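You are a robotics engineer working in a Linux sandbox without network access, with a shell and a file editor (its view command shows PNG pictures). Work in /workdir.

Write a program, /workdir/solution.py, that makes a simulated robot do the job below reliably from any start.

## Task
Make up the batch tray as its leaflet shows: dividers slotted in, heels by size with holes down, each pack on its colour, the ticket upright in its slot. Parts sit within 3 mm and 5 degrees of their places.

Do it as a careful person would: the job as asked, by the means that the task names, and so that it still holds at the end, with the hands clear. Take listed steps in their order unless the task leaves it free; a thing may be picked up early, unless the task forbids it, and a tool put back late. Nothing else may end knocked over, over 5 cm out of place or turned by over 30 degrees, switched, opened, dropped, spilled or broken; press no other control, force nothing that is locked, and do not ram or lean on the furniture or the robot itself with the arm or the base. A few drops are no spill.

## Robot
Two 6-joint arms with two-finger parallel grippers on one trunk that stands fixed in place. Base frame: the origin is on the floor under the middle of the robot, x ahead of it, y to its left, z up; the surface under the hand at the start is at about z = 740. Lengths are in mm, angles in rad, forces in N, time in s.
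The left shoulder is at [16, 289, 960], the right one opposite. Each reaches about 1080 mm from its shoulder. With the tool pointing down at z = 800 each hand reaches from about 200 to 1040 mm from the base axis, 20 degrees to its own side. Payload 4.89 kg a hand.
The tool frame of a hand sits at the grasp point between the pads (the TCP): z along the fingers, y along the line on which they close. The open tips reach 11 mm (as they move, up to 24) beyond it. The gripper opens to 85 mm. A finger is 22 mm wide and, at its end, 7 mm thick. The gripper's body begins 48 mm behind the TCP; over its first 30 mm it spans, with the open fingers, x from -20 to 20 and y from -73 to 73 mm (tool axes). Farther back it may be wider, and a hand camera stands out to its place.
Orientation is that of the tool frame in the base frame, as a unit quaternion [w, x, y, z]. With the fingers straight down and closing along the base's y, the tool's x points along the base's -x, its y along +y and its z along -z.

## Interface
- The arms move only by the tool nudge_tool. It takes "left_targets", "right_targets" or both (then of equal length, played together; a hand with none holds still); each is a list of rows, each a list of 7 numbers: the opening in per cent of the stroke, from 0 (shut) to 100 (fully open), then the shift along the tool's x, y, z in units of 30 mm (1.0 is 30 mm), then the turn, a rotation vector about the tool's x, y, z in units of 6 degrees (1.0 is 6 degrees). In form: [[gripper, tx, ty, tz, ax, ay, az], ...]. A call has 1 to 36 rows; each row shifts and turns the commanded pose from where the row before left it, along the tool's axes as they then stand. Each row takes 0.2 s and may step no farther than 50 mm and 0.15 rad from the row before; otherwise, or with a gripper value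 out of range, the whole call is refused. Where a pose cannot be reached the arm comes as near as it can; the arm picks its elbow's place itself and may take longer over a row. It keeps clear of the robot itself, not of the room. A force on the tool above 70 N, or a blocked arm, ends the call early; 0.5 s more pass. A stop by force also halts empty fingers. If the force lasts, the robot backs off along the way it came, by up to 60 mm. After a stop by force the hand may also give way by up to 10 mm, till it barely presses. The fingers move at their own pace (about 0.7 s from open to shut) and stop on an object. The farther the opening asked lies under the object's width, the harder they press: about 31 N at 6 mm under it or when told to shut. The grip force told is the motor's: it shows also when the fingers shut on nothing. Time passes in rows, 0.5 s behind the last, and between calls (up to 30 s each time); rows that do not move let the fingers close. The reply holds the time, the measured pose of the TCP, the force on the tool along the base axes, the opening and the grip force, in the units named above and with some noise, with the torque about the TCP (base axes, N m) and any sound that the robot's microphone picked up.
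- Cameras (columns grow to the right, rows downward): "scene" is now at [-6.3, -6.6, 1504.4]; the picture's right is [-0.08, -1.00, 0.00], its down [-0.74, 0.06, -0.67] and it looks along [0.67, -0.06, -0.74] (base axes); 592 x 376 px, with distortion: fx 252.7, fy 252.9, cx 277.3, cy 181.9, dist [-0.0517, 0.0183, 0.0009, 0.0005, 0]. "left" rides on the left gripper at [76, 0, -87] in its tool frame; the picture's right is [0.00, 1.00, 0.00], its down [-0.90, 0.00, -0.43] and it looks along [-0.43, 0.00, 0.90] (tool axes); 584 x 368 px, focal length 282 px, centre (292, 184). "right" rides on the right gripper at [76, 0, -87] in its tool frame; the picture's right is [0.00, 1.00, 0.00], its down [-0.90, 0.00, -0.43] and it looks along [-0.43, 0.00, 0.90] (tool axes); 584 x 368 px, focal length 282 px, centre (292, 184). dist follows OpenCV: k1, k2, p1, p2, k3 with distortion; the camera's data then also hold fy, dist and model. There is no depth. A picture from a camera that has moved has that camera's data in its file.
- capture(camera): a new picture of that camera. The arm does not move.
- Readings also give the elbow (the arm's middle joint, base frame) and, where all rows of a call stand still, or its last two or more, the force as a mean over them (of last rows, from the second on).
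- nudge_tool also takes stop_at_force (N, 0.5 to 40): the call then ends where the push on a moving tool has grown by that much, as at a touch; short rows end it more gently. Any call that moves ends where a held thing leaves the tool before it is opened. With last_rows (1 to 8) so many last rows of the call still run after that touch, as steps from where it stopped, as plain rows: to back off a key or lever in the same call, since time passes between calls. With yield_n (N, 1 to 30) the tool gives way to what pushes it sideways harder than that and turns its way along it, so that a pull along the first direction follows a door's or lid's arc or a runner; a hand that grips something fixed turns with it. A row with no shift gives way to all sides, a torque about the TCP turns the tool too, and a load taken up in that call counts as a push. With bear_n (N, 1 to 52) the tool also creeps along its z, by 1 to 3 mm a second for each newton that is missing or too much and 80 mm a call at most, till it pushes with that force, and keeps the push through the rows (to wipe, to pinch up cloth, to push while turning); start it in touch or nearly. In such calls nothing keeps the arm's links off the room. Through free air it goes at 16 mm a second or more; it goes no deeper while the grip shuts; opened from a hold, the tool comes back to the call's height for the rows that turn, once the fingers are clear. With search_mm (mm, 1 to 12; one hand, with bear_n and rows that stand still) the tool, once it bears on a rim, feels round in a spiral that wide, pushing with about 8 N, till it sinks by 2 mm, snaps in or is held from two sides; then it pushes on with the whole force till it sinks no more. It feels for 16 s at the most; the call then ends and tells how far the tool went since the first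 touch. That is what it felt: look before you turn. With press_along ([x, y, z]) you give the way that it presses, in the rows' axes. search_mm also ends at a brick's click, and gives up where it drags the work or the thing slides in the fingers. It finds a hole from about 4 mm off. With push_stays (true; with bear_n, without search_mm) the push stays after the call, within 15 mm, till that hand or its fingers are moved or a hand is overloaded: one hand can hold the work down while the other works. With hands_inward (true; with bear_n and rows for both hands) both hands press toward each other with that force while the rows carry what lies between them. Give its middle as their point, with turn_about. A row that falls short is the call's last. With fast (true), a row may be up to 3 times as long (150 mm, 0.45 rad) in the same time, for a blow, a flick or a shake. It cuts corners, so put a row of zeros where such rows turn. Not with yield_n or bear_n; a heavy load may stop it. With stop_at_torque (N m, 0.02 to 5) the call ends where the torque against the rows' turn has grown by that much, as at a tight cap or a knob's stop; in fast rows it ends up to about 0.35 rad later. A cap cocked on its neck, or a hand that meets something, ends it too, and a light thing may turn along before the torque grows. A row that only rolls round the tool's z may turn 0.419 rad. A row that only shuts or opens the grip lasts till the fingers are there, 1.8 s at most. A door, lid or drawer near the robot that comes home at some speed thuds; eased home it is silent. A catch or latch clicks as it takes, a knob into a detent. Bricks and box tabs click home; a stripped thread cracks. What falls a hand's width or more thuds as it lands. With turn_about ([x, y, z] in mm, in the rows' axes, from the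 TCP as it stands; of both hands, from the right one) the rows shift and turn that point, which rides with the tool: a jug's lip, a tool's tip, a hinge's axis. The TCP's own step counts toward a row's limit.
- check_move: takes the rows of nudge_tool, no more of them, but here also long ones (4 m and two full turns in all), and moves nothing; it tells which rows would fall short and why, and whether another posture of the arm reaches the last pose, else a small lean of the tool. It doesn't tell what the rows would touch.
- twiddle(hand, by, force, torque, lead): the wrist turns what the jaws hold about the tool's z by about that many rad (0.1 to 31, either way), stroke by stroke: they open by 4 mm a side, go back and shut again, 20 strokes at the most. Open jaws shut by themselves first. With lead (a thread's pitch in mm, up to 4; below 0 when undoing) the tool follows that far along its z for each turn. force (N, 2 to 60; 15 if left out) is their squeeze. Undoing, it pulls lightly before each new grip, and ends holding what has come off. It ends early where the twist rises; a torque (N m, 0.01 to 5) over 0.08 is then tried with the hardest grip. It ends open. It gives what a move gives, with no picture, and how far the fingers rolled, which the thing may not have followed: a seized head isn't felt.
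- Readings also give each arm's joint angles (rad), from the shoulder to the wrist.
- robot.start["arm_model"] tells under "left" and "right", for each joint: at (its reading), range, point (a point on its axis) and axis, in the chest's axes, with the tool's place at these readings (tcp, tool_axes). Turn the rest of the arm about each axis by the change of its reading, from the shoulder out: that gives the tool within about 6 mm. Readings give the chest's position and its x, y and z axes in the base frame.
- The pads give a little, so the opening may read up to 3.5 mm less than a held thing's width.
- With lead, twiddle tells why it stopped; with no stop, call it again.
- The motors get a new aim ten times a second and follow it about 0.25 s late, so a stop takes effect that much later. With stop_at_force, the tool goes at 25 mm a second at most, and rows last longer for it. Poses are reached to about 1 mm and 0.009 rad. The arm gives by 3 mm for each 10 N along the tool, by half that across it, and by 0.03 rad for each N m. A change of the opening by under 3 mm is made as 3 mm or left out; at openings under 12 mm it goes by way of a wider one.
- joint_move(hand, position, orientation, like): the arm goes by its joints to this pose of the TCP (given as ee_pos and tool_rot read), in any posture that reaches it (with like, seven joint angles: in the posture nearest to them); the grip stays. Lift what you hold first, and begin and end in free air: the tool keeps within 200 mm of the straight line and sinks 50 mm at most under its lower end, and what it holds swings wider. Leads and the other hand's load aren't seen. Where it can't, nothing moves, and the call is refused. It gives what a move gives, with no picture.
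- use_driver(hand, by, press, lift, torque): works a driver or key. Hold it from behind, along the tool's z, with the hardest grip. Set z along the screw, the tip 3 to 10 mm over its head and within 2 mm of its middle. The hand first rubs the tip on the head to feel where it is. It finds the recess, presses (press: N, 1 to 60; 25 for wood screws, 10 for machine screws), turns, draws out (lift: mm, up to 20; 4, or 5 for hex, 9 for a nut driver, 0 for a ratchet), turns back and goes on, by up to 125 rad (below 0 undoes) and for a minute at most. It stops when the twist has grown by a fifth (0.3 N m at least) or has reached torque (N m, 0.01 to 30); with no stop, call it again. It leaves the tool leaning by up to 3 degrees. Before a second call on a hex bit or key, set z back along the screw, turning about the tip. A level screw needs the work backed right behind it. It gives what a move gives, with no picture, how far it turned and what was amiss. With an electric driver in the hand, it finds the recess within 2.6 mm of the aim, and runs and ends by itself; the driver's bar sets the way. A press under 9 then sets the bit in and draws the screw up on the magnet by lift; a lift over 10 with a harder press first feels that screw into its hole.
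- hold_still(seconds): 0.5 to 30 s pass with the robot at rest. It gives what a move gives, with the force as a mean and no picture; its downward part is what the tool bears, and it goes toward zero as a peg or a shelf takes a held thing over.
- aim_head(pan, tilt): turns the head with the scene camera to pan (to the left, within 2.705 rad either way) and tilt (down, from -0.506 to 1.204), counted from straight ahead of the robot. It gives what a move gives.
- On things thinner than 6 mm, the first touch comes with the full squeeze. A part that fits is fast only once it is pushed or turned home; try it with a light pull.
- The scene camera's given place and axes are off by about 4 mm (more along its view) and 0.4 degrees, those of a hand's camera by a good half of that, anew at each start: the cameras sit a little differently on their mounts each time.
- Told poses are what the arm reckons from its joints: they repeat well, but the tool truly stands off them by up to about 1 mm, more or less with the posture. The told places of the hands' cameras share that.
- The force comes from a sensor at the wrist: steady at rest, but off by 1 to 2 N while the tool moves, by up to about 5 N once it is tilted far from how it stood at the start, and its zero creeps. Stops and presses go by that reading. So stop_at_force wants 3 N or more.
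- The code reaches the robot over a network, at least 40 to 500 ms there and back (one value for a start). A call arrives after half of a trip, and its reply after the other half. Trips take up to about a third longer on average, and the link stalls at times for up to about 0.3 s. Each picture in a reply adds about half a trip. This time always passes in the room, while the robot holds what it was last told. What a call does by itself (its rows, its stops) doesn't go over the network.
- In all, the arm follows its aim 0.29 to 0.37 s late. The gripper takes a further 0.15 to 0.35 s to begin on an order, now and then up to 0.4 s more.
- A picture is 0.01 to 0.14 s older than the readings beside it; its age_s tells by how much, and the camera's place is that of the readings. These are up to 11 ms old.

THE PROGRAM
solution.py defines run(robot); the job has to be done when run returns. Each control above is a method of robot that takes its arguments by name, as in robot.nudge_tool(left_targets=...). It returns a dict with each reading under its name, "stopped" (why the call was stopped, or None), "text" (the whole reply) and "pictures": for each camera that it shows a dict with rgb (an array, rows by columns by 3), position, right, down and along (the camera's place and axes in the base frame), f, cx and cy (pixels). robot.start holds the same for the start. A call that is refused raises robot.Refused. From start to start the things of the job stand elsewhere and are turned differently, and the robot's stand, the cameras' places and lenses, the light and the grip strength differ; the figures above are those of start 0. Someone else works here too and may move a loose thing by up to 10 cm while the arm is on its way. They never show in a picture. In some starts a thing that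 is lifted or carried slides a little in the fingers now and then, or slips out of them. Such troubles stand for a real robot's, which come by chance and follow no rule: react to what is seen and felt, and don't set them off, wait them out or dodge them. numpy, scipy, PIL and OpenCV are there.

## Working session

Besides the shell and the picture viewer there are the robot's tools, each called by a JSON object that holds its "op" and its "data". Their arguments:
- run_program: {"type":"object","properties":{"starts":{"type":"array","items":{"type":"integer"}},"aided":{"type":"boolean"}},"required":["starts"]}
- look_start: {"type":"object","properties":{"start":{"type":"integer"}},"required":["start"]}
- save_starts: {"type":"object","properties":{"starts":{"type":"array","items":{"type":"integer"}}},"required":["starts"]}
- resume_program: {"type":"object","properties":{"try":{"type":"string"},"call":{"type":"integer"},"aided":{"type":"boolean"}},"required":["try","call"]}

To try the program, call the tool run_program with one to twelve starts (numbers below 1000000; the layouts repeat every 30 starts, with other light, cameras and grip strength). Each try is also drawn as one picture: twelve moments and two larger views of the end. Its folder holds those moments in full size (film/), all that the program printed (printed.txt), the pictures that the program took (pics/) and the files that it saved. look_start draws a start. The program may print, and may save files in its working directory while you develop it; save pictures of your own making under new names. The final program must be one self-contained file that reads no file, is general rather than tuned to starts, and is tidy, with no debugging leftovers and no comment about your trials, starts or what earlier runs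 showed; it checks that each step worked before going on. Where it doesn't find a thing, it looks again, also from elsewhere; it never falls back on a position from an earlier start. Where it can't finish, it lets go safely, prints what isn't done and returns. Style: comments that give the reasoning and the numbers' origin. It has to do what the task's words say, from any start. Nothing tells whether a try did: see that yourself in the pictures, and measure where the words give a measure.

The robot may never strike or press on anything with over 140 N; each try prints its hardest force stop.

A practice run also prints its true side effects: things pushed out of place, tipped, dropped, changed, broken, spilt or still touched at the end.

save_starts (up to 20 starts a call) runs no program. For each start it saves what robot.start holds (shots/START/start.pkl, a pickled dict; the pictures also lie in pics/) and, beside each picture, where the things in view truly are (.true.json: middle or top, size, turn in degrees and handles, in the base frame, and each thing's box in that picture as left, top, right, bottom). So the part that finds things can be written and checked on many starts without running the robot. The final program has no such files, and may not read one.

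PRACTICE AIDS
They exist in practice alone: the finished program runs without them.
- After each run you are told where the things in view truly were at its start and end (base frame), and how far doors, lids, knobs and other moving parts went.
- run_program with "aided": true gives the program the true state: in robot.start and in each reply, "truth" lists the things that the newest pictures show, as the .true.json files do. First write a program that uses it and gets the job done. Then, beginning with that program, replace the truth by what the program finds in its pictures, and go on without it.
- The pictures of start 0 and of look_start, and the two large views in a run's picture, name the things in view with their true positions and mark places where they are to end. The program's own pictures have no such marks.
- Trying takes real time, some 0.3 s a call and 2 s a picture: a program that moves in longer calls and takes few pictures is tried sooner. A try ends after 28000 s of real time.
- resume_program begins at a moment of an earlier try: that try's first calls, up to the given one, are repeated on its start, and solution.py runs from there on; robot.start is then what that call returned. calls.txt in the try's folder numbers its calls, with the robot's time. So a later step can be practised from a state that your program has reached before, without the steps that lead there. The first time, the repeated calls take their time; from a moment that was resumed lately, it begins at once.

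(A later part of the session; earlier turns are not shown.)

```bash
cd /workdir && sed -n 265,445p src/7_job.py
```

```text
            if missed is None or distance(missed, expected) > 2:
                part.missed = expected
                raise
            # It was missed from here before, and then seen in this very place from three sides.
            self.scene.settle(part, expected)
        return part.pose @ plan.grasp.take

    def approach(self, hand, tool, opening):
        """Set the fingers, which takes three rows, and go down to 40 mm before tool."""
        self.arms.opening[hand] = opening
        self.arms.move(hand, *3 * [hovering(tool)], tool @ frame((0, 0, -40)))

    def seize(self, part, plan):
        """Grip a part where it lies. Returns its pose."""
        arms, hand, grasp, kind = self.arms, plan.hand, plan.grasp, part.kind
        planned, planner = part.pose @ grasp.take, Planner(self.scene, part)
        tool = self.hover_over(part, plan)
        pose, opening = part.pose, Planner(self.scene, part).opening(grasp, tool)
        if opening is None and within(planned, tool, NEAR_ENOUGH):      # a tight place, where the touch has to decide
            opening = planner.opening(grasp, planned)
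        if opening is None:
            raise Trouble(f"there is no room for the fingers at the {kind}")
        self.approach(hand, tool, opening)
        part.lose((pose @ kind.middle)[:3, 3])
        left = self.feel(hand, tool)
        # Beside a divider, a finger may come down on a fallen one. Half of the grasp's depth still holds it.
        if left > (8 if grasp.width == DIVIDER_THICKNESS else 3) or not arms.shut_on(hand, grasp.width):
            log('  failed', left, arms.width(hand), arms.reading[hand + '_ft_force'])  #DEV
            part.shunned.append(tool)
            arms.grip(hand, opening)
            self.withdraw(hand)
            raise Trouble(f"the fingers did not get hold of the {kind}")
        log('  grip', arms.width(hand), 'of', round(grasp.width, 1), 'opening', round(opening), arms.reading[hand + '_ft_force'])  #DEV
        return pose

    def take(self, part, plan):
        """Grip a part and lift it. Returns the plan, with its grasp as deep as the fingers got."""
        pose, grasp = self.seize(part, plan), plan.grasp
        part.slides, tool = 0, self.arms.aim[plan.hand]
        hold = grasp.hold @ frame((0, 0, offset(pose @ grasp.take, tool)[2]))
        log('  short by', showd(grasp.hold, hold)[2].round(1))  #DEV
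        # Straight up, but the ticket has to leave its stand along its own upright.
        way_out = (tool @ inverse(hold))[:3, 2] if part.kind is TICKET else np.array([0, 0, 1])
        self.arms.move(plan.hand, frame(20 * way_out) @ tool, step=6.0)
        return plan._replace(grasp=grasp._replace(hold=hold))

    def carry(self, part, hand, grasp, end):
        """Carry a part to the tool pose end, no higher than what is in the way asks for."""
        start, relief, surroundings = self.arms.aim[hand], self.scene.relief(), self.scene.surroundings
        body = apply(inverse(grasp.hold), part.kind.body)
        whole = np.r_[body, hand_points(round(grasp.width))[::5]]
        level = raised(start, max(0.0, end[2, 3] - start[2, 3]))
        way = [level] + path(hand, level, end, 10.0, 0.035)
        # Whatever the pictures leave in doubt at either end has been dared already.
        dared = max(surroundings.doubt(pose, whole) for pose in (start, end))
        lifts = [max(CLEARANCE + relief.lift_needed(pose, whole),
                     next((lift for lift in range(0, 90, 15) if surroundings.doubt(raised(pose, lift), whole) <= dared), 90))
                 for pose in way]
        way = [drawn_in(hand, raised(pose, lift)) for pose, lift in zip(way, ndimage.maximum_filter1d(lifts, 7))]
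        log('  carry lifts', np.round(ndimage.maximum_filter1d(lifts, 7)[::3]).astype(int))  #DEV
        if self.arms.move(hand, *way[:-1:3], way[-1], step=33.0, turn=0.11):
            raise Trouble(f"the {part.kind} was held up on its way")

    def hand_over(self, part, relay):
        arms, first, second = self.arms, relay.hand, relay.onward
        self.carry(part, first, relay.grasp, relay.goal @ relay.grasp.hold)
        tool = arms.pose(first) @ inverse(relay.grasp.hold) @ second.grasp.hold
        arms.opening[second.hand] = 30.0
        self.travel(second.hand, tool @ frame((0, 0, -100)))
        arms.move(second.hand, tool @ frame((0, 0, -30)))
        met = self.feel(second.hand, tool) > 3
        log('  relay', met, showd(tool, arms.pose(second.hand)))  #DEV
        if met or not arms.shut_on(second.hand, second.grasp.width):
            arms.grip(second.hand, 30.0)
            self.withdraw(second.hand)
            raise Trouble(f"the {part.kind} could not be handed over")
        arms.let_go(first, 12.0)
        self.withdraw(first)
        self.park(first)

    # ---- putting it down

    def slot_in(self, hand, kind, hold, seat):
        """Bring a plate part way into its slot. Returns its seat as corrected by touch, or None if it does not go in.

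        It has about a millimetre of play along itself. So one end goes in first, short of its wall, and
        is pushed up to it; the other end then swings down about the place where it touches.
        """
        arms, half, depth = self.arms, kind.half_length, BENCH + RIM - seat[2, 3]
        # A divider's end must stay between its ribs. Its other end stays over the rim even if it has swung in the fingers.
        short, over, inside, rise = (6.0, 20.0, 9.0, 14.0) if kind is TICKET else (2.2, 12.0, 16.0, 30.0)
        slope = rise / (2 * half)

        def tilted(way, back, inside, slope):
            end = frame((way * (half - back), 0, depth), (0, way * slope, 0))
            return seat @ end @ frame((-way * half, 0, -inside)) @ hold

        way = min((1, -1), key=lambda way: Posture(hand, tilted(way, short, -over, slope)).stretch)
        arms.move(hand, tilted(way, short, -over, slope), step=6.0, turn=0.03)
        left = self.feel(hand, tilted(way, short, inside, slope))
        log('  end in', round(left, 1), arms.reading[hand + '_ft_force'])  #DEV
        # The ticket's slot is a funnel, where it may rub; on the rim it would have stopped the whole way short.
        if left > (inside - 2 if kind is TICKET else 4):
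            return None
        inside -= left if left > 2 else 0
        arms.move(hand, tilted(way, -short, inside, slope), step=0.6, stop_at_force=3)
        wall = way * offset(tilted(way, 0, inside, slope) @ inverse(hold), arms.aim[hand] @ inverse(hold))[0]
        log('  at wall', bool(arms.reading['stopped']), round(wall, 1), arms.reading[hand + '_ft_force'])  #DEV
        seat = seat @ frame((way * (wall - (2.0 if kind is TICKET else 0.7)), 0, 0))
        arms.move(hand, tilted(way, 0, inside, 0), step=1.5, turn=0.015, stop_at_force=8)
        log('  level', bool(arms.reading['stopped']), arms.reading[hand + '_ft_force'], arms.reading[hand + '_ft_torque'])  #DEV
        return seat

    def lower(self, part, plan):
        """Carry a held part to its goal and down. Returns its pose, or None if it does not get there."""
        arms, scene, hand, grasp, kind = self.arms, self.scene, plan.hand, plan.grasp, part.kind
        goal = plan.goal
        self.carry(part, hand, grasp, raised(goal, BENCH + RIM + CLEARANCE - goal[2, 3]) @ grasp.hold)
        if scene.over_tray(goal):
            place, view = inverse(scene.tray) @ goal, arms.view(hand)
            view.hide(apply(arms.pose(hand) @ inverse(grasp.hold), kind.body), margin=8)
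            log('  held', true_error(arms, kind, arms.pose(hand) @ inverse(grasp.hold)))  #DEV
            if not self.follow_tray([view]):
                return None
            goal = scene.tray @ place
        tool = goal @ grasp.hold
        if kind.faces and any(within(scene.tray @ place, goal, NEAR_ENOUGH) for place in PLACES[kind]):
            seat = self.slot_in(hand, kind, grasp.hold, goal)
            tool = None if seat is None else seat @ grasp.hold
        else:
            arms.move(hand, raised(tool, arms.aim[hand][2, 3] - tool[2, 3]), step=10.0)
        if tool is None:
            arrived = False
        elif kind.family in ("heel", "pack"):
            fall = Planner(scene, part).fall(grasp, tool)
            # A heel that falls the last few millimetres lands a fifth of that toward its heavy back.
            drift = goal[:3, 0] * fall / 5 * (kind.family == "heel")
            left = self.feel(hand, frame(-drift) @ raised(tool, fall))
            log('  down: fall', round(fall, 1), 'left', round(left, 1))  #DEV
            arrived = left + fall < 13      # it may have sunk in the fingers, but on a divider it would stop 22 mm up
        else:
            left = self.feel(hand, raised(tool, -8), force=6, slow=12) - 8      # it may have slid up in the fingers
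            log('  seated', round(left, 1), arms.reading[hand + '_ft_force'])  #DEV
            # A divider may catch part way down. The ticket may have sunk in the fingers, but outside its slot it would stop 16 mm up.
            arrived = left < (10 if kind is TICKET else 2.5) or not scene.over_tray(goal)
        if arrived:
            return goal
        arms.move(hand, raised(arms.aim[hand], RIM), step=6.0)
        return None

    def deliver(self, part, plan):
        """Put a held part down. If it has slid in the fingers or the tray has moved, it is put aside to be gripped anew."""
        scene, place = self.scene, inverse(self.scene.tray) @ plan.goal
        pose = self.lower(part, plan)
        went_in = pose is not None
        if not went_in:
            print(f"The {part.kind} did not go in.")
            goals = [(20 + distance(spot, plan.goal) / 50, spot) for spot in scene.resting_places(part)]
            goals += [] if part.home is None else [(0, part.home)]
            goals += [(200, scene.tray @ place)]        # with nowhere else to go, once more
            aside = Planner(scene, part).onward(plan.hand, plan.grasp, goals)
            pose = self.lower(part, aside) if aside else None
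            if pose is None:
                raise Trouble(f"the {part.kind} could not be put down")
        self.arms.let_go(plan.hand, RELEASE if part.kind.family in ("heel", "pack") else 14.0)
        self.withdraw(plan.hand)
        if went_in and is_level(pose):
            self.check(part, plan.hand, pose)
        else:
            part.lose((pose @ part.kind.middle)[:3, 3])

    def drag(self, part, plan, place):
        """Slide a part under the finger tips, which press on it lightly."""
        arms, hand = self.arms, plan.hand
        tool = self.hover_over(part, plan)
        self.approach(hand, tool, plan.grasp.width)
        # A touch 5 mm early is on some other thing, which must not be dragged along.
        if self.feel(hand, raised(tool, 14), slow=1) > 3 or self.feel(hand, raised(tool, -4), force=3.0) > 4 + 5:
            part.shunned.append(tool)
            part.lose(part.pose[:3, 3])
            self.withdraw(hand)
```

```bash
cd /workdir && cat src/6_plan.py | sed -n 1,330p
```

```text
# --------------------------------------------------------------------------------- planning

HOVER = 75.0        # from this far over its grasp a part lies in the middle of the hand's picture
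# A part is carried this far over other things, for it would push the light tray along unfelt. In the
# fingers, a heel can sink by 6 mm and swing by 20 degrees, and the ticket sink by its grasp's whole depth.
CLEARANCE = 26.0
RELEASE = 2.0       # the fingers open this much beyond a part's width to let it go
MOST_FALL = 9.0     # where the fingers do not fit beside a heel or pack, it may be let go this far up
MOST_SLANT = 58 * DEG       # beyond this the gripper's body comes down to the bench
RELAY_POINT = (580.0, 0.0, 930.0)       # between the arms, 160 mm over the tray
RELAY_GAP = 55.0    # along a divider that both hands hold; their linkages are 40 mm wide
# To scoop the fallen ticket up, the open fingers come at 45 degrees and this far below their grasp: the
# upper one then passes 7 mm over it, and the lower one 5 mm under its overhanging top.
SCOOP_OPENING, SCOOP_DROP = 42, 34.0


@functools.cache
def hand_points(opening):
    """Points all over the fingers, the gripper and its camera."""
    return np.concatenate([np.linspace(a, b, 12) for body in finger_bodies(opening) + HAND_BODIES
                           for a, b in itertools.combinations(body, 2)])


def tool_at(tips, yaw, width, lean=0.0, roll=0.0):
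    """The tool's pose with the middle between its finger tips at that point."""
    return flat(*tips, yaw) @ frame(turn=(roll, 0, 0)) @ pitched(lean) @ DOWN @ frame((0, 0, -tip_reach(width)))


def hovering(tool):
    """Straight back along the fingers, which costs no reach when they lean outward."""
    return tool @ frame((0, 0, -HOVER))


def scooping(card, grasp):
    """The tool's pose with the fallen ticket in its grasp, once that is tipped up about its foot."""
    return card @ TICKET_ON_CARD @ frame(turn=(-np.pi / 4, 0, 0)) @ grasp.take


# take and hold are the tool's pose in the part's frame before and after the fingers shut; gap is the
# least room between the open fingers and the part.
Grasp = collections.namedtuple("Grasp", "price take hold width gap")
Plan = collections.namedtuple("Plan", "price hand grasp goal")
Relay = collections.namedtuple("Relay", "price hand grasp goal onward")


def by_price(options):
    return sorted(options, key=lambda option: option[0])


def cheapest_of(plans):
    return min((plan for plan in plans if plan and plan.price < np.inf), key=lambda plan: plan.price, default=None)


def pack_section(kind, x):
    """Middle, direction and width of a pack's arc at x."""
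    ring = along(np.r_[kind.outline, kind.outline[:1]], 0.25)[0]
    yaw = -np.arcsin(x / 125.0)     # the radius of its middle line
    on_line = ring[np.abs(apply(inverse(flat(x, 0, 0, yaw)), at_height(ring, 0))[:, 0]) < 0.3]
    near, far = on_line[on_line[:, 1].argmin()], on_line[on_line[:, 1].argmax()]
    return *(near + far) / 2, yaw, np.linalg.norm(far - near)


def grip_spots(kind, lifting):
    """Where a part can be gripped: x, y, the direction of the pads, width, top, depth and price."""
    if kind.family == "heel":
        length, width, height = HEEL_SIZE[kind.name]
        x = HEEL_WIDEST * length - 2        # the straight flanks lie in front of the widest place
        # A heel is widest at its top, so 7 mm of it are enough, and the fingers stay out of its cell.
        return [(x, 0, 0, width, height + HEEL_SLOPE * x, 7, 0),
                (0, 0, np.pi / 2, length, height - HEEL_SLOPE * length / 2, 5, 8)]
    if kind.family == "pack":
        # Held off its middle, it swings down by 20 degrees once it is lifted.
        return [(*pack_section(kind, x), PACK_HEIGHT, 7, abs(x) / 1.5) for x in ((0,) if lifting else (0, -28, 28))]
    if kind.family == "divider":
        # Clear of the notches, and of the long dividers that a short one crosses.
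        xs = (-12, 22, -46, 56, -105, 100, -145, 145) if kind.name == "long" else (0, -16, 16, -64, 64, -102, 102)
        return [(x, 0, 0, DIVIDER_THICKNESS, DIVIDER_HEIGHT, 15, abs(x - xs[0]) / 4) for x in xs]
    # As deep as leaves the finger tips 13 mm over its slot.
    return [(x, 0, 0, TICKET_SIZE[1], TICKET_SIZE[2], 26, abs(x) / 5) for x in (0, -18, 18)]


@functools.cache
def grasps(kind, lifting=True):
    """The ways to take a part, the plainest first.

    A lean about the line on which the fingers close gains reach and leaves the pads upright. A roll
    across it is for what cannot be reached otherwise: one finger then stands higher than the other.
    """
    found = []
    rolls = [0] if kind.family == "divider" else range(-20, 21, 4)
    spots = [spot + (3.0,) for spot in grip_spots(kind, lifting)]
    if kind is not TICKET:      # for tight places: only with the fingers' thin ends, and with less room beside the part
        spots += [(*spot[:5], 5 if kind.faces else 4, spot[6] + 16, 1.5) for spot in grip_spots(kind, lifting)]
    for spot, flip, lean, roll in itertools.product(spots, (0, np.pi), range(-42, 43, 7), rolls):
        x, y, yaw, width, top, depth, price, gap = spot
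        price += abs(lean) / 3 + abs(roll) * 2
        lean, roll = lean * DEG, roll * DEG
        step = width / 2 * np.sin(abs(roll))
        z = max(top - depth - step, 1 + 11 * np.sin(abs(lean)) + step + 7 * np.sin(abs(roll)))
        if kind is TICKET:
            # The pads tip the ticket to their own slant, over the edge of its stand's 30 mm foot.
            hold = tool_at((x, y, z), yaw + flip, width, lean)
            edge = frame((0, -15 * np.sign(roll), -kind.rest))
            take = edge @ frame(turn=(roll, 0, 0)) @ inverse(edge) @ hold
            found.append(Grasp(price, take, hold, width, 8 + (top + kind.rest) * np.sin(abs(roll))))
        elif z + step < top - 3.5:
            # A pack gives 2.2 mm more on its bulging side, so the grip's middle lies toward the hollow one.
            aside = 1.1 * (kind.family == "pack")
            hold = tool_at((x, y - aside, z), yaw + flip, width, lean, roll)
            found.append(Grasp(price, hold, hold, width, gap + aside + step))
    return by_price(found)


def edge_grasps(kind, side):
    """The ways to take a divider by its two long edges when its side +y or -y is up."""
    lying, found = kind.middle @ frame(turn=(-side * np.pi / 2, 0, 0)), []
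    xs = np.linspace(-1, 1, 19) * (kind.half_length - 10)
    for x, flip, lean, beyond in itertools.product(xs, (0, np.pi), (0, -12, 12, -24, 24), (3, -0.3, -1.3)):
        z = -DIVIDER_THICKNESS / 2 - beyond + 11 * np.sin(abs(lean) * DEG)
        hold = lying @ tool_at((x, 0, z), flip, DIVIDER_HEIGHT, lean * DEG)
        found.append(Grasp(abs(x) / 15 + abs(lean) / 2 + 2 * (3 - beyond), hold, hold, DIVIDER_HEIGHT, 2.5))
    return by_price(found)


def heel_top(kind):
    return frame((0, 0, HEEL_SIZE[kind.name][2]), (0, -np.arctan(HEEL_SLOPE), 0))


def holes_up(kind):
    """The pose of a heel that rests on its top, against the ground under it."""
    return frame(turn=(np.pi, 0, 0)) @ inverse(heel_top(kind))


def tipped(kind, grasp, angle):
    """A heel tipped up over the edge of its underside, so that the hand in that grasp stands more upright."""
    axis = np.cross((0, 0, 1), grasp.hold[:3, 2]) + 1e-9
    turn = frame(turn=angle * axis / np.linalg.norm(axis))
    edge = kind.body[apply(turn, kind.body)[:, 2].argmin()]
    return frame(edge) @ turn @ frame(-edge)


@functools.cache
def all_round_grasps(kind):
    """The ways to take a heel that has turned over: across it, along it or by its faces."""
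    length, width, height = HEEL_SIZE[kind.name]
    found = []
    for (price, yaw, span), flip, lean, shallow in itertools.product(
            ((0, 0, width - 1), (8, 90, length - 1)), (0, 180), np.arange(-110, 111, 5) * DEG, (0, 5)):
        # Leaning fingers go on past the middle, so that the pads lie over it.
        tips = (-8 * np.sin(lean), 0, 1.5 + shallow + 11 * abs(np.sin(lean)))
        found.append((price + shallow + 10 * abs(lean), flat(0, 0, 0, (yaw + flip) * DEG) @ tool_at(tips, 0, span, lean), span))
    for yaw, roll in itertools.product(np.arange(0, 360, 15) * DEG, (1, -1)):
        # The pads meet the wedge where it is thickest under them.
        reach = apply(flat(0, 0, 0, yaw), corners((-11, 11), (-6 * roll, -width / 2 * roll), (0,)))
        span = height + HEEL_SLOPE * reach[:, 0].max()
        found.append((6, flat(0, 0, 0, yaw) @ tool_at((0, -6 * roll, span / 2), 0, span, roll=roll * np.pi / 2), span))
    return by_price(Grasp(price, *2 * [inverse(holes_up(kind)) @ tool], span, 3.0) for price, tool, span in found)


def scoop_grasps():
    """The ways to take the fallen ticket.

    The fingers aim 16 mm deep, which keeps the lower one off the bench. The ticket clings to that one
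    where it was first touched, some 8 mm from its top, and its foot slides away by the rest.
    """
    _, width, height = TICKET_SIZE
    return [Grasp(abs(x) / 5 + abs(lean) / 3, *(tool_at((x, 0, height - depth), flip, width, lean * DEG) for depth in (16, 8)), width, 0)
            for x, flip, lean in itertools.product((0, -18, 18), (0, np.pi), range(-28, 29, 7))]


def presses(kind, pose):
    """The ways to set the finger tips on a part's top to slide it: apart if it lies level, or else together."""
    if kind.family == "heel":
        spots, yaws, opening = [(0, heel_top(kind))], (0, 180), HEEL_SIZE[kind.name][1] - 20
    else:
        spots, yaws, opening = [(0, frame((0, 0, kind.height)))], range(0, 360, 45), 26
        if not is_level(pose):
            # Pressed at its lowest place, it does not drag along what it rests on.
            rim = at_height(grown(kind.outline, -4.0), kind.height)
            heights = apply(pose, rim)[:, 2]
            lowest = rim[heights < heights.min() + 1.5].mean(0)
            spots = [(20 * (1 - share), frame(lowest * (share, share, 1))) for share in (1, 0.7, 0.35, 0)]
    opening, found = opening * is_level(pose), []
    tips = corners((-11, 11), (-opening / 2 - 7, opening / 2 + 7), (tip_reach(opening),))
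    for (price, top), yaw, lean in itertools.product(spots, yaws, range(-42, 43, 7)):
        tool = tool_at((0, 0, 0), yaw * DEG, opening, lean * DEG)
        if not is_level(pose):
            tool = inverse(pose @ top) @ flat(*(pose @ top)[:3, 3], yaw_of(pose)) @ tool
        # The fingers touch with whatever of their tips comes first.
        ends = apply(tool, tips)
        hold = top @ frame(-ends[ends[:, 2] < ends[:, 2].min() + 0.8].mean(0)) @ tool
        found.append(Grasp(price + abs(lean) / 3, hold, hold, opening, 0))
    return by_price(found)


class Planner:
    """Chooses hand and grasp for one part among the things as they now stand. Prices are about in mm of error risked."""

    def __init__(self, scene, part):
        self.scene, self.part, self.kind = scene, part, part.kind
        self.relief = scene.relief(without=part)

    def fits(self, tool, opening):
        return self.relief.lift_needed(tool, hand_points(round(opening))) <= 0.5

    def opening(self, grasp, tool):
        """The widest opening, up to 6 mm a side more than needed, from which the fingers shut on the part alone."""
        widths = [grasp.width + 1] + [min(STROKE, grasp.width + 2 * (grasp.gap + spare)) for spare in (0, 2, 4, 6)]
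        free = list(itertools.takewhile(lambda width: self.fits(tool, width), widths))[1:]
        return min(free[::-1], key=lambda width: self.doubt(tool, width), default=None)

    def doubt(self, tool, opening):
        return self.scene.surroundings.doubt(tool, hand_points(round(opening))[::2])

    def fall(self, grasp, tool):
        return max(0.0, self.relief.lift_needed(tool, hand_points(round(grasp.width + RELEASE))))

    def risk(self, tool, opening):
        """The price of perhaps meeting a strange thing, or whatever stopped the hand before."""
        misses = [offset(tool, shunned) / np.repeat([15, 15 * DEG], 3) for shunned in self.part.shunned]
        return 200 * np.sqrt(self.doubt(tool, opening)) + sum(30 * np.exp(-miss @ miss) for miss in misses)

    def strain(self, hand, *tools, spare=0.0):
        """Short reaches and a wrist far from its stops leave room for corrections."""
        price = 0.0
        for tool in tools:
            if tool[2, 2] > -np.cos(MOST_SLANT) or not (posture := Posture(hand, tool)).possible(spare):
                return np.inf
            # The wrist's housing stands out by some 70 mm, and has to stay over the tray.
            if posture.knuckle[2] < BENCH + RIM + 77 and self.scene.surroundings.inland(posture.knuckle) > -70:
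                return np.inf
            price = max(price, posture.stretch / 300 + abs(posture.roll) / 2)
        return price

    def price_to_take(self, hand, grasp, pose):
        tool = pose @ grasp.take
        price = grasp.price + self.strain(hand, tool, hovering(tool))
        opening = self.opening(grasp, tool) if price < np.inf else None
        return price + self.risk(tool, opening) if opening else np.inf

    def price_to_put(self, hand, grasp, goal):
        tool = goal @ grasp.hold
        # In the tray the goal is still to be corrected by sight and touch, and is reached from over the rim.
        price = (self.strain(hand, tool, raised(tool, RIM + CLEARANCE), spare=4)
                 if self.scene.over_tray(goal) else self.strain(hand, tool, hovering(tool)))
        if price < np.inf:
            fall = self.fall(grasp, tool)
            most = MOST_FALL if self.kind.family in ("heel", "pack") else 0.5
            price += fall + self.risk(tool, grasp.width) if fall <= most else np.inf
        return price

    def onward(self, hand, grasp, goals, paid=0.0, limit=np.inf):
        """The cheapest of goals, a list of (price, pose), for a hand that holds the part; None if none is under limit."""
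        best = None
        for price, goal in by_price(goals):
            if paid + price >= limit:
                break
            price += paid + self.price_to_put(hand, grasp, goal)
            if price < limit:
                best, limit = Plan(price, hand, grasp, goal), price
        return best

    def cheapest(self, choices, goals_for):
        """The cheapest plan with one of those grasps and one of the goals that go with it, or None."""
        best, limit = None, np.inf
        for grasp, hand in itertools.product(choices, HANDS):
            if grasp.price < limit and (paid := self.price_to_take(hand, grasp, self.part.pose)) < limit:
                best = self.onward(hand, grasp, goals_for(grasp), paid, limit) or best
                limit = best.price if best else limit
        return best

    def move(self, goals):
        """The cheapest way for one hand to take the part to one of goals, or None."""
        return self.cheapest(grasps(self.kind), lambda grasp: goals)

    def righting(self):
        """For a heel that has turned over: a move that stands it on an edge, from where it settles on its underside.

        It would balance at 72 degrees. From holes up, the hand has to lean by 55 degrees one way and then
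        the other; where there is no room for that, the heel is first laid in the open as it is.
        """
        kind, choices = self.kind, all_round_grasps(self.kind)
        places = [place for place in self.scene.resting_places(self.part) if not self.scene.over_tray(place)]
        leaning = [grasp for grasp in choices
                   if grasp.hold[2, 2] < np.cos(62 * DEG) and (holes_up(kind) @ grasp.hold)[2, 2] < -np.cos(MOST_SLANT)]
        in_the_open = [(20 + min(self.price_to_take(hand, grasp, pose) for grasp in leaning for hand in HANDS), pose)
                       for pose in (place @ holes_up(kind) for place in places)]

        def goals_for(grasp):
            stances = [(price, tipped(kind, grasp, angle * DEG)) for price, angle in ((0, 45), (4, 54), (10, 61))]
            return in_the_open + [(price, place @ stance) for price, stance in stances for place in places]

        return self.cheapest(choices, goals_for)

    def stopovers(self, goals):
        """The resting places from which one hand can go on to one of goals, with the price of that."""
        ways = (self.onward(hand, grasp, goals) for grasp, hand in itertools.product(grasps(self.kind), HANDS))
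        ways = list(itertools.islice(filter(None, ways), 16))
        places = [(min((way.price + self.price_to_take(way.hand, way.grasp, place) for way in ways), default=np.inf), place)
                  for place in self.scene.resting_places(self.part)]
        return [place for place in places if place[0] < np.inf]

    def relay(self, goals):
        """For a divider on its side: one hand takes it by its edges, and the other from that one by its faces.

        A quarter turn would lay one hand on the bench. So each hand turns by an eighth, to its own side.
        """
        side, best, limit = np.sign(self.part.pose[2, 1]), None, np.inf
        for hand, yaw in itertools.product(HANDS, (0, -25, 25)):
            way_round = 0 if side == SIDE[hand] else 180
            station = (flat(*RELAY_POINT, (way_round + yaw) * DEG) @ frame(turn=(side * np.pi / 4, 0, 0))
                       @ inverse(self.kind.middle))
            seconds = [self.onward(OTHER[hand], grasp, goals, grasp.price + self.strain(
                OTHER[hand], station @ grasp.hold, hovering(station @ grasp.hold))) for grasp in grasps(self.kind)]
            seconds = by_price(filter(None, seconds))
            for grasp in edge_grasps(self.kind, side):
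                second = next((plan for plan in seconds
                               if abs(plan.grasp.hold[0, 3] - grasp.hold[0, 3]) >= RELAY_GAP), None)
                if second and grasp.price + second.price < limit:
                    price = (second.price + abs(yaw) / 10 + self.strain(hand, station @ grasp.hold)
                             + self.price_to_take(hand, grasp, self.part.pose))
                    if price < limit:
                        best, limit = Relay(price, hand, grasp, station, second), price
        return best

    def holds(self):
        """The ways to get hold of the part without lifting it, as (price, hand, grasp).
```

```bash
cd /workdir && cat src/6_plan.py | sed -n 330,520p
```

```text
        The finger tips' rubber holds a heel better than the wood under it does. A pack has to be gripped.
        """
        pose = self.part.pose
        if self.kind.family == "pack":
            found = [(self.price_to_take(hand, grasp, pose), hand, grasp)
                     for grasp, hand in itertools.product(grasps(self.kind, lifting=False), HANDS)]
        else:
            found = [(press.price + self.strain(hand, tool, hovering(tool), spare=4) + self.risk(tool, press.width), hand, press)
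                     for press, hand in itertools.product(presses(self.kind, pose), HANDS)
                     if self.fits(tool := pose @ press.hold, press.width)]
        return by_price(hold for hold in found if hold[0] < np.inf)

    def slide(self, goal):
        """The cheapest way to slide the part to goal, or None."""
        return next((Plan(price, hand, grasp, goal) for price, hand, grasp in self.holds
                     if self.strain(hand, goal @ grasp.hold, spare=4) < np.inf
                     and self.fits(goal @ grasp.hold, grasp.width + RELEASE)), None)

    def make_room(self):
        """For a part that the fingers cannot get round: the shortest slide to where they can, or None."""
        kind, pose = self.kind, self.part.pose
        x, y, _ = (pose @ kind.middle)[:3, 3]
        lying = flat(x, y, BENCH + FLOOR * self.scene.over_tray(pose), yaw_of(pose))

        def sunk(shift, turn):
            """How much of it would be in other things, if it lay level there."""
            return np.mean(self.relief.depths(apply(frame(shift) @ lying @ flat(0, 0, 0, turn), kind.body)) > 1)

        shifts = [(x, y, 0) for x, y in itertools.product(range(-60, 61, 4), repeat=2)]
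        turns = np.array((0, 22, -22, 45, -45) if is_level(pose) else (0,)) * DEG
        moves = by_price((np.hypot(*shift[:2]) + abs(turn) / DEG / 2, np.array(shift), turn)
                         for shift, turn in itertools.product(shifts, turns))
        plain, fallback = [grasp for grasp in grasps(kind) if grasp.price < 17 and grasp.hold[2, 2] < -0.98], None
        for _, shift, turn in moves:
            if sunk(shift, turn) or max(sunk(t * shift, t * turn) for t in (0.25, 0.5, 0.75)) > sunk(0 * shift, 0) + 0.03:
                continue
            end = frame(shift) @ lying @ flat(0, 0, 0, turn)
            goal = end @ inverse(lying) @ pose
            if self.scene.surroundings.inland(end[:3, 3]) > 30 and any(
                    self.price_to_take(hand, grasp, end) < 30 for grasp in plain for hand in HANDS):
                if plan := self.slide(goal):
                    return plan
            elif not is_level(pose):        # at least it comes to lie level
                fallback = fallback or self.slide(goal)
        return fallback

    def pushes(self, outline, shift, toll=0.0):
        """The ways to push a lying plate's edge with the shut fingers, where it stands at least 4 mm over their tips."""
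        pose, fingers = self.part.pose, hand_points(0)
        lane = flat(*pose[:2, 3], BENCH, np.arctan2(shift[1], shift[0]))
        rim, plate = apply(inverse(lane) @ pose, outline), Relief().draw([apply(pose, outline)])
        run_up = -8 * lane[:3, 0]
        for aside, yaw, lean in itertools.product((0, -12, 12), (90, 270, 0, 180), range(-42, 43, 14)):
            x, _, z = min(rim[np.abs(rim[:, 1] - aside) < 8], key=lambda point: point[0])
            hold = lane @ tool_at((x - 13, aside, 0), yaw * DEG, 0, lean * DEG)
            lift = 2 + max(self.relief.lift_needed(frame(step) @ hold, fingers) for step in np.linspace(run_up, shift, 9))
            hold = raised(hold, lift)
            take, end = frame(run_up) @ hold, frame(shift) @ hold
            if lift < z - 4 and all(plate.lift_needed(take @ frame((0, 0, -back)), fingers) < 0 for back in (0, 15, 30)):
                price = toll + abs(lean) / 3 + abs(aside) / 4 + lift / 2 + self.risk(take, 0) + self.risk(end, 0)
                grasp = Grasp(price, inverse(pose) @ take, inverse(pose) @ hold, 0, 0)
                for hand in HANDS:
                    yield Plan(price + self.strain(hand, hovering(take), take, end, hovering(end)), hand, grasp, frame(shift) @ pose)

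    def lay_flat(self):
        """For a divider that slopes from the rack down to the bench, where no finger gets round it: a push off it, or None."""
        kind, pose = self.kind, self.part.pose
        slope = pose[2, 2]
        if not 0.1 < abs(slope) < 0.7 or apply(pose, kind.body)[:, 2].min() > BENCH + 3:
            return None
        face = rectangle(kind.half_length, kind.height / 2)
        outline = apply(kind.middle, np.insert(along(np.r_[face, face[:1]], 4.0)[0], 1, 0, axis=1))
        # Of the 22 mm, 6 pass before the fingers' thin ends touch.
        downhill = -slope * pose[:3, 2] * (1, 1, 0)
        return cheapest_of(self.pushes(outline, 22 * downhill / np.linalg.norm(downhill)))

    def tray_pull(self):
        """For a part that has fallen against the tray's outside: how to draw the tray off by the opposite wall, or None.

        The fingers need 18 mm beside a wall. Shut and 12 mm deep, they touch it 13.5 mm from their middle.
        """
        tray, plans = self.scene.tray, []
        middle = (inverse(tray) @ self.part.pose @ self.kind.middle)[:2, 3]
        gaps = np.abs(middle) - INSIDE - WALL
        axis = gaps.argmax()
        if not 0 < gaps[axis] < 30:
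            return None
        way = -np.sign(middle[axis]) * np.eye(3)[axis]
        goal, wall = tray @ frame(20 * way), way * INSIDE[axis] + (axis * HEEL_COLUMNS[1], 0, RIM - 12)     # between the ribs
        for hand, yaw, lean in itertools.product(HANDS, ((90, 270), (0, 180))[axis], range(-42, 43, 7)):
            take, hold = (tool_at(wall - off * way, yaw * DEG, 0, lean * DEG) for off in (24, 13.5))
            price = abs(lean) / 3 + sum(self.strain(hand, tool, hovering(tool)) for tool in (tray @ take, goal @ hold))
            if self.fits(tray @ take, 0):
                plans.append(Plan(price, hand, Grasp(0, take, hold, 0, 0), goal))
        return cheapest_of(plans)


class CardPlanner(Planner):
    """Finds the fallen ticket a way to the bench's front edge, and a grasp there."""

    def __init__(self, scene, card):
        super().__init__(scene, card)
        # The toll for sliding it by one cell is 1, and 1 more for each cell of it that is in another thing.
        surroundings = scene.surroundings
        self.cell, self.cells = surroundings.cell, surroundings.cells
        blocked = (self.relief.heights[::self.cell, ::self.cell] > 0) | (surroundings.heights > 0) | surroundings.brink
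        outline = (at_height(CARD_OUTLINE, 0) @ card.pose[:3, :3].T)[:, :2] / self.cell + 15
        footprint = cv2.fillConvexPoly(np.zeros((31, 31), np.float32), np.round(outline).astype(np.int32), 1)
        self.tolls = 1 + cv2.filter2D(blocked.astype(np.float32), -1, cv2.GaussianBlur(footprint, (0, 0), 1.5))

    def tolls_to(self, point):
        """From each cell, the sum of the tolls on the cheapest way to point."""
        total = np.full_like(self.tolls, 1e9)
        total[self.cells(point)] = 0
        for _ in range(max(total.shape)):
            total = np.minimum(total, cv2.erode(total, None) + self.tolls)
        return total

    def touches(self, points):
        return self.relief.depths(points).max() > -0.5 or self.scene.surroundings.doubt(frame(), points) > 0

    def straight_slide(self, goal, freely):
        """A slide on which the hand meets nothing, and if freely, neither does the ticket; or None."""
        for price, hand, press in self.holds:
            start, end = self.part.pose @ press.hold, goal @ press.hold
            if self.strain(hand, end, hovering(end), spare=4) < np.inf:
                dared, top = self.doubt(start, press.width), apply(inverse(press.hold), CARD.upright.points)
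                if all(self.strain(hand, tool) < np.inf and self.fits(tool, press.width)
                       and self.doubt(tool, press.width) <= dared and not (freely and self.touches(apply(tool, top)))
                       for tool in path(hand, start, end, 12.0, 0.15)):
                    return Plan(price, hand, press, goal)
        return None

    def fan(self, longest):
        """Straight shifts in 36 directions, cell by cell, and the cells that they lead to."""
        ways, lengths = np.arange(0, 360, 10) * DEG, np.arange(self.cell, longest, self.cell)
        shifts = np.c_[np.cos(ways), np.sin(ways), 0 * ways][:, None] * lengths[:, None]
        return shifts, self.cells(self.part.pose[:3, 3] + shifts)

    def toward(self, place, longest):
        """The next slide on the way to place, or None."""
        pose, turning = self.part.pose, self.turning_place(place)
        goal = place if abs(wrap(yaw_of(place) - yaw_of(pose))) < 3 * DEG else turning
        if distance(pose, goal) < longest and (plan := self.straight_slide(goal, freely=True)):
            return plan
        shifts, cells = self.fan(longest)
        # Way made now is counted cheaper, and none under 24 mm is tried, so that the slides are few and long.
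        totals = np.cumsum(0.8 * self.tolls[cells] - 0.3, 1) + self.tolls_to(turning[:3, 3])[cells]
        plans = (self.straight_slide(frame(shift) @ pose, freely=False)
                 for shift in shifts[:, 5:].reshape(-1, 3)[np.argsort(totals[:, 5:], None)[:200:4]])
        return next(filter(None, plans), None)

    def shove(self):
        """The push of 52 to 80 mm that best brings the ticket off what it leans on and into the open, or None."""
        shifts, cells = self.fan(82)
        shifts, totals = shifts[:, 12:], (np.cumsum(self.tolls[cells], 1) + 6 * self.tolls[cells])[:, 12:]
        return cheapest_of(plan for way, end in enumerate(totals.argmin(1))
                           for plan in self.pushes(CARD.upright.points, shifts[way, end], totals[way, end] / 20))

    @staticmethod
    def turning_place(place):
        """The ticket turns with the fingers only while the bench is under both of their tips."""
        return frame((40, 0, 0)) @ place

    def can_scoop(self, place, plan, spare):
        """Whether all of the hand that comes lower than the ticket stays that far out from the bench's edge."""
        tool = scooping(place, plan.grasp)
        low = raised(tool, -SCOOP_DROP)
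        points = apply(low, hand_points(SCOOP_OPENING))
        return (self.scene.surroundings.inland(points[self.relief.depths(points) > -3]).max() < -spare
                and self.strain(plan.hand, tool, low, hovering(low)) < np.inf)

    def scoops(self, goals):
        """Places over the edge, each with a plan from there to one of goals: first where it lies, if that will do."""
        pose, edge = self.part.pose, self.scene.surroundings.edge
        plans = [self.onward(hand, grasp, goals, grasp.price) for grasp, hand in itertools.product(scoop_grasps(), HANDS)]
        plans, tolls = by_price(filter(None, plans))[:24], self.tolls_to(pose[:3, 3])
        yield from ((pose, plan) for plan in plans if is_level(pose) and self.can_scoop(pose, plan, spare=2.5))
        disc, found = level_grid((0, 0), 48, self.cell, 1).reshape(-1, 3), []
        # Its top has to point out over the edge; it may do so already.
        now = yaw_of(inverse(edge) @ pose)
        yaws = np.r_[np.linspace(-135, -45, 5) * DEG, now]
        for inland, y, yaw in itertools.product((14, 11, 8), range(-450, 451, 30), yaws):
            place, turn = edge @ flat(inland, y, 0, yaw), abs(wrap(yaw - now))
            turning = self.turning_place(place)[:3, 3]
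            if not self.touches(turning + disc):
                # The farther in its middle, the safer it lies. A turn takes one more slide.
                price = tolls[self.cells(turning)] / 5 + abs(y) / 60 - 2 * inland + 12 * (turn > DEG) + 3 * turn
                found += [(price + plan.price, place, plan) for plan in plans]
        yield from ((place, plan) for _, place, plan in by_price(found) if self.can_scoop(place, plan, spare=5))
```

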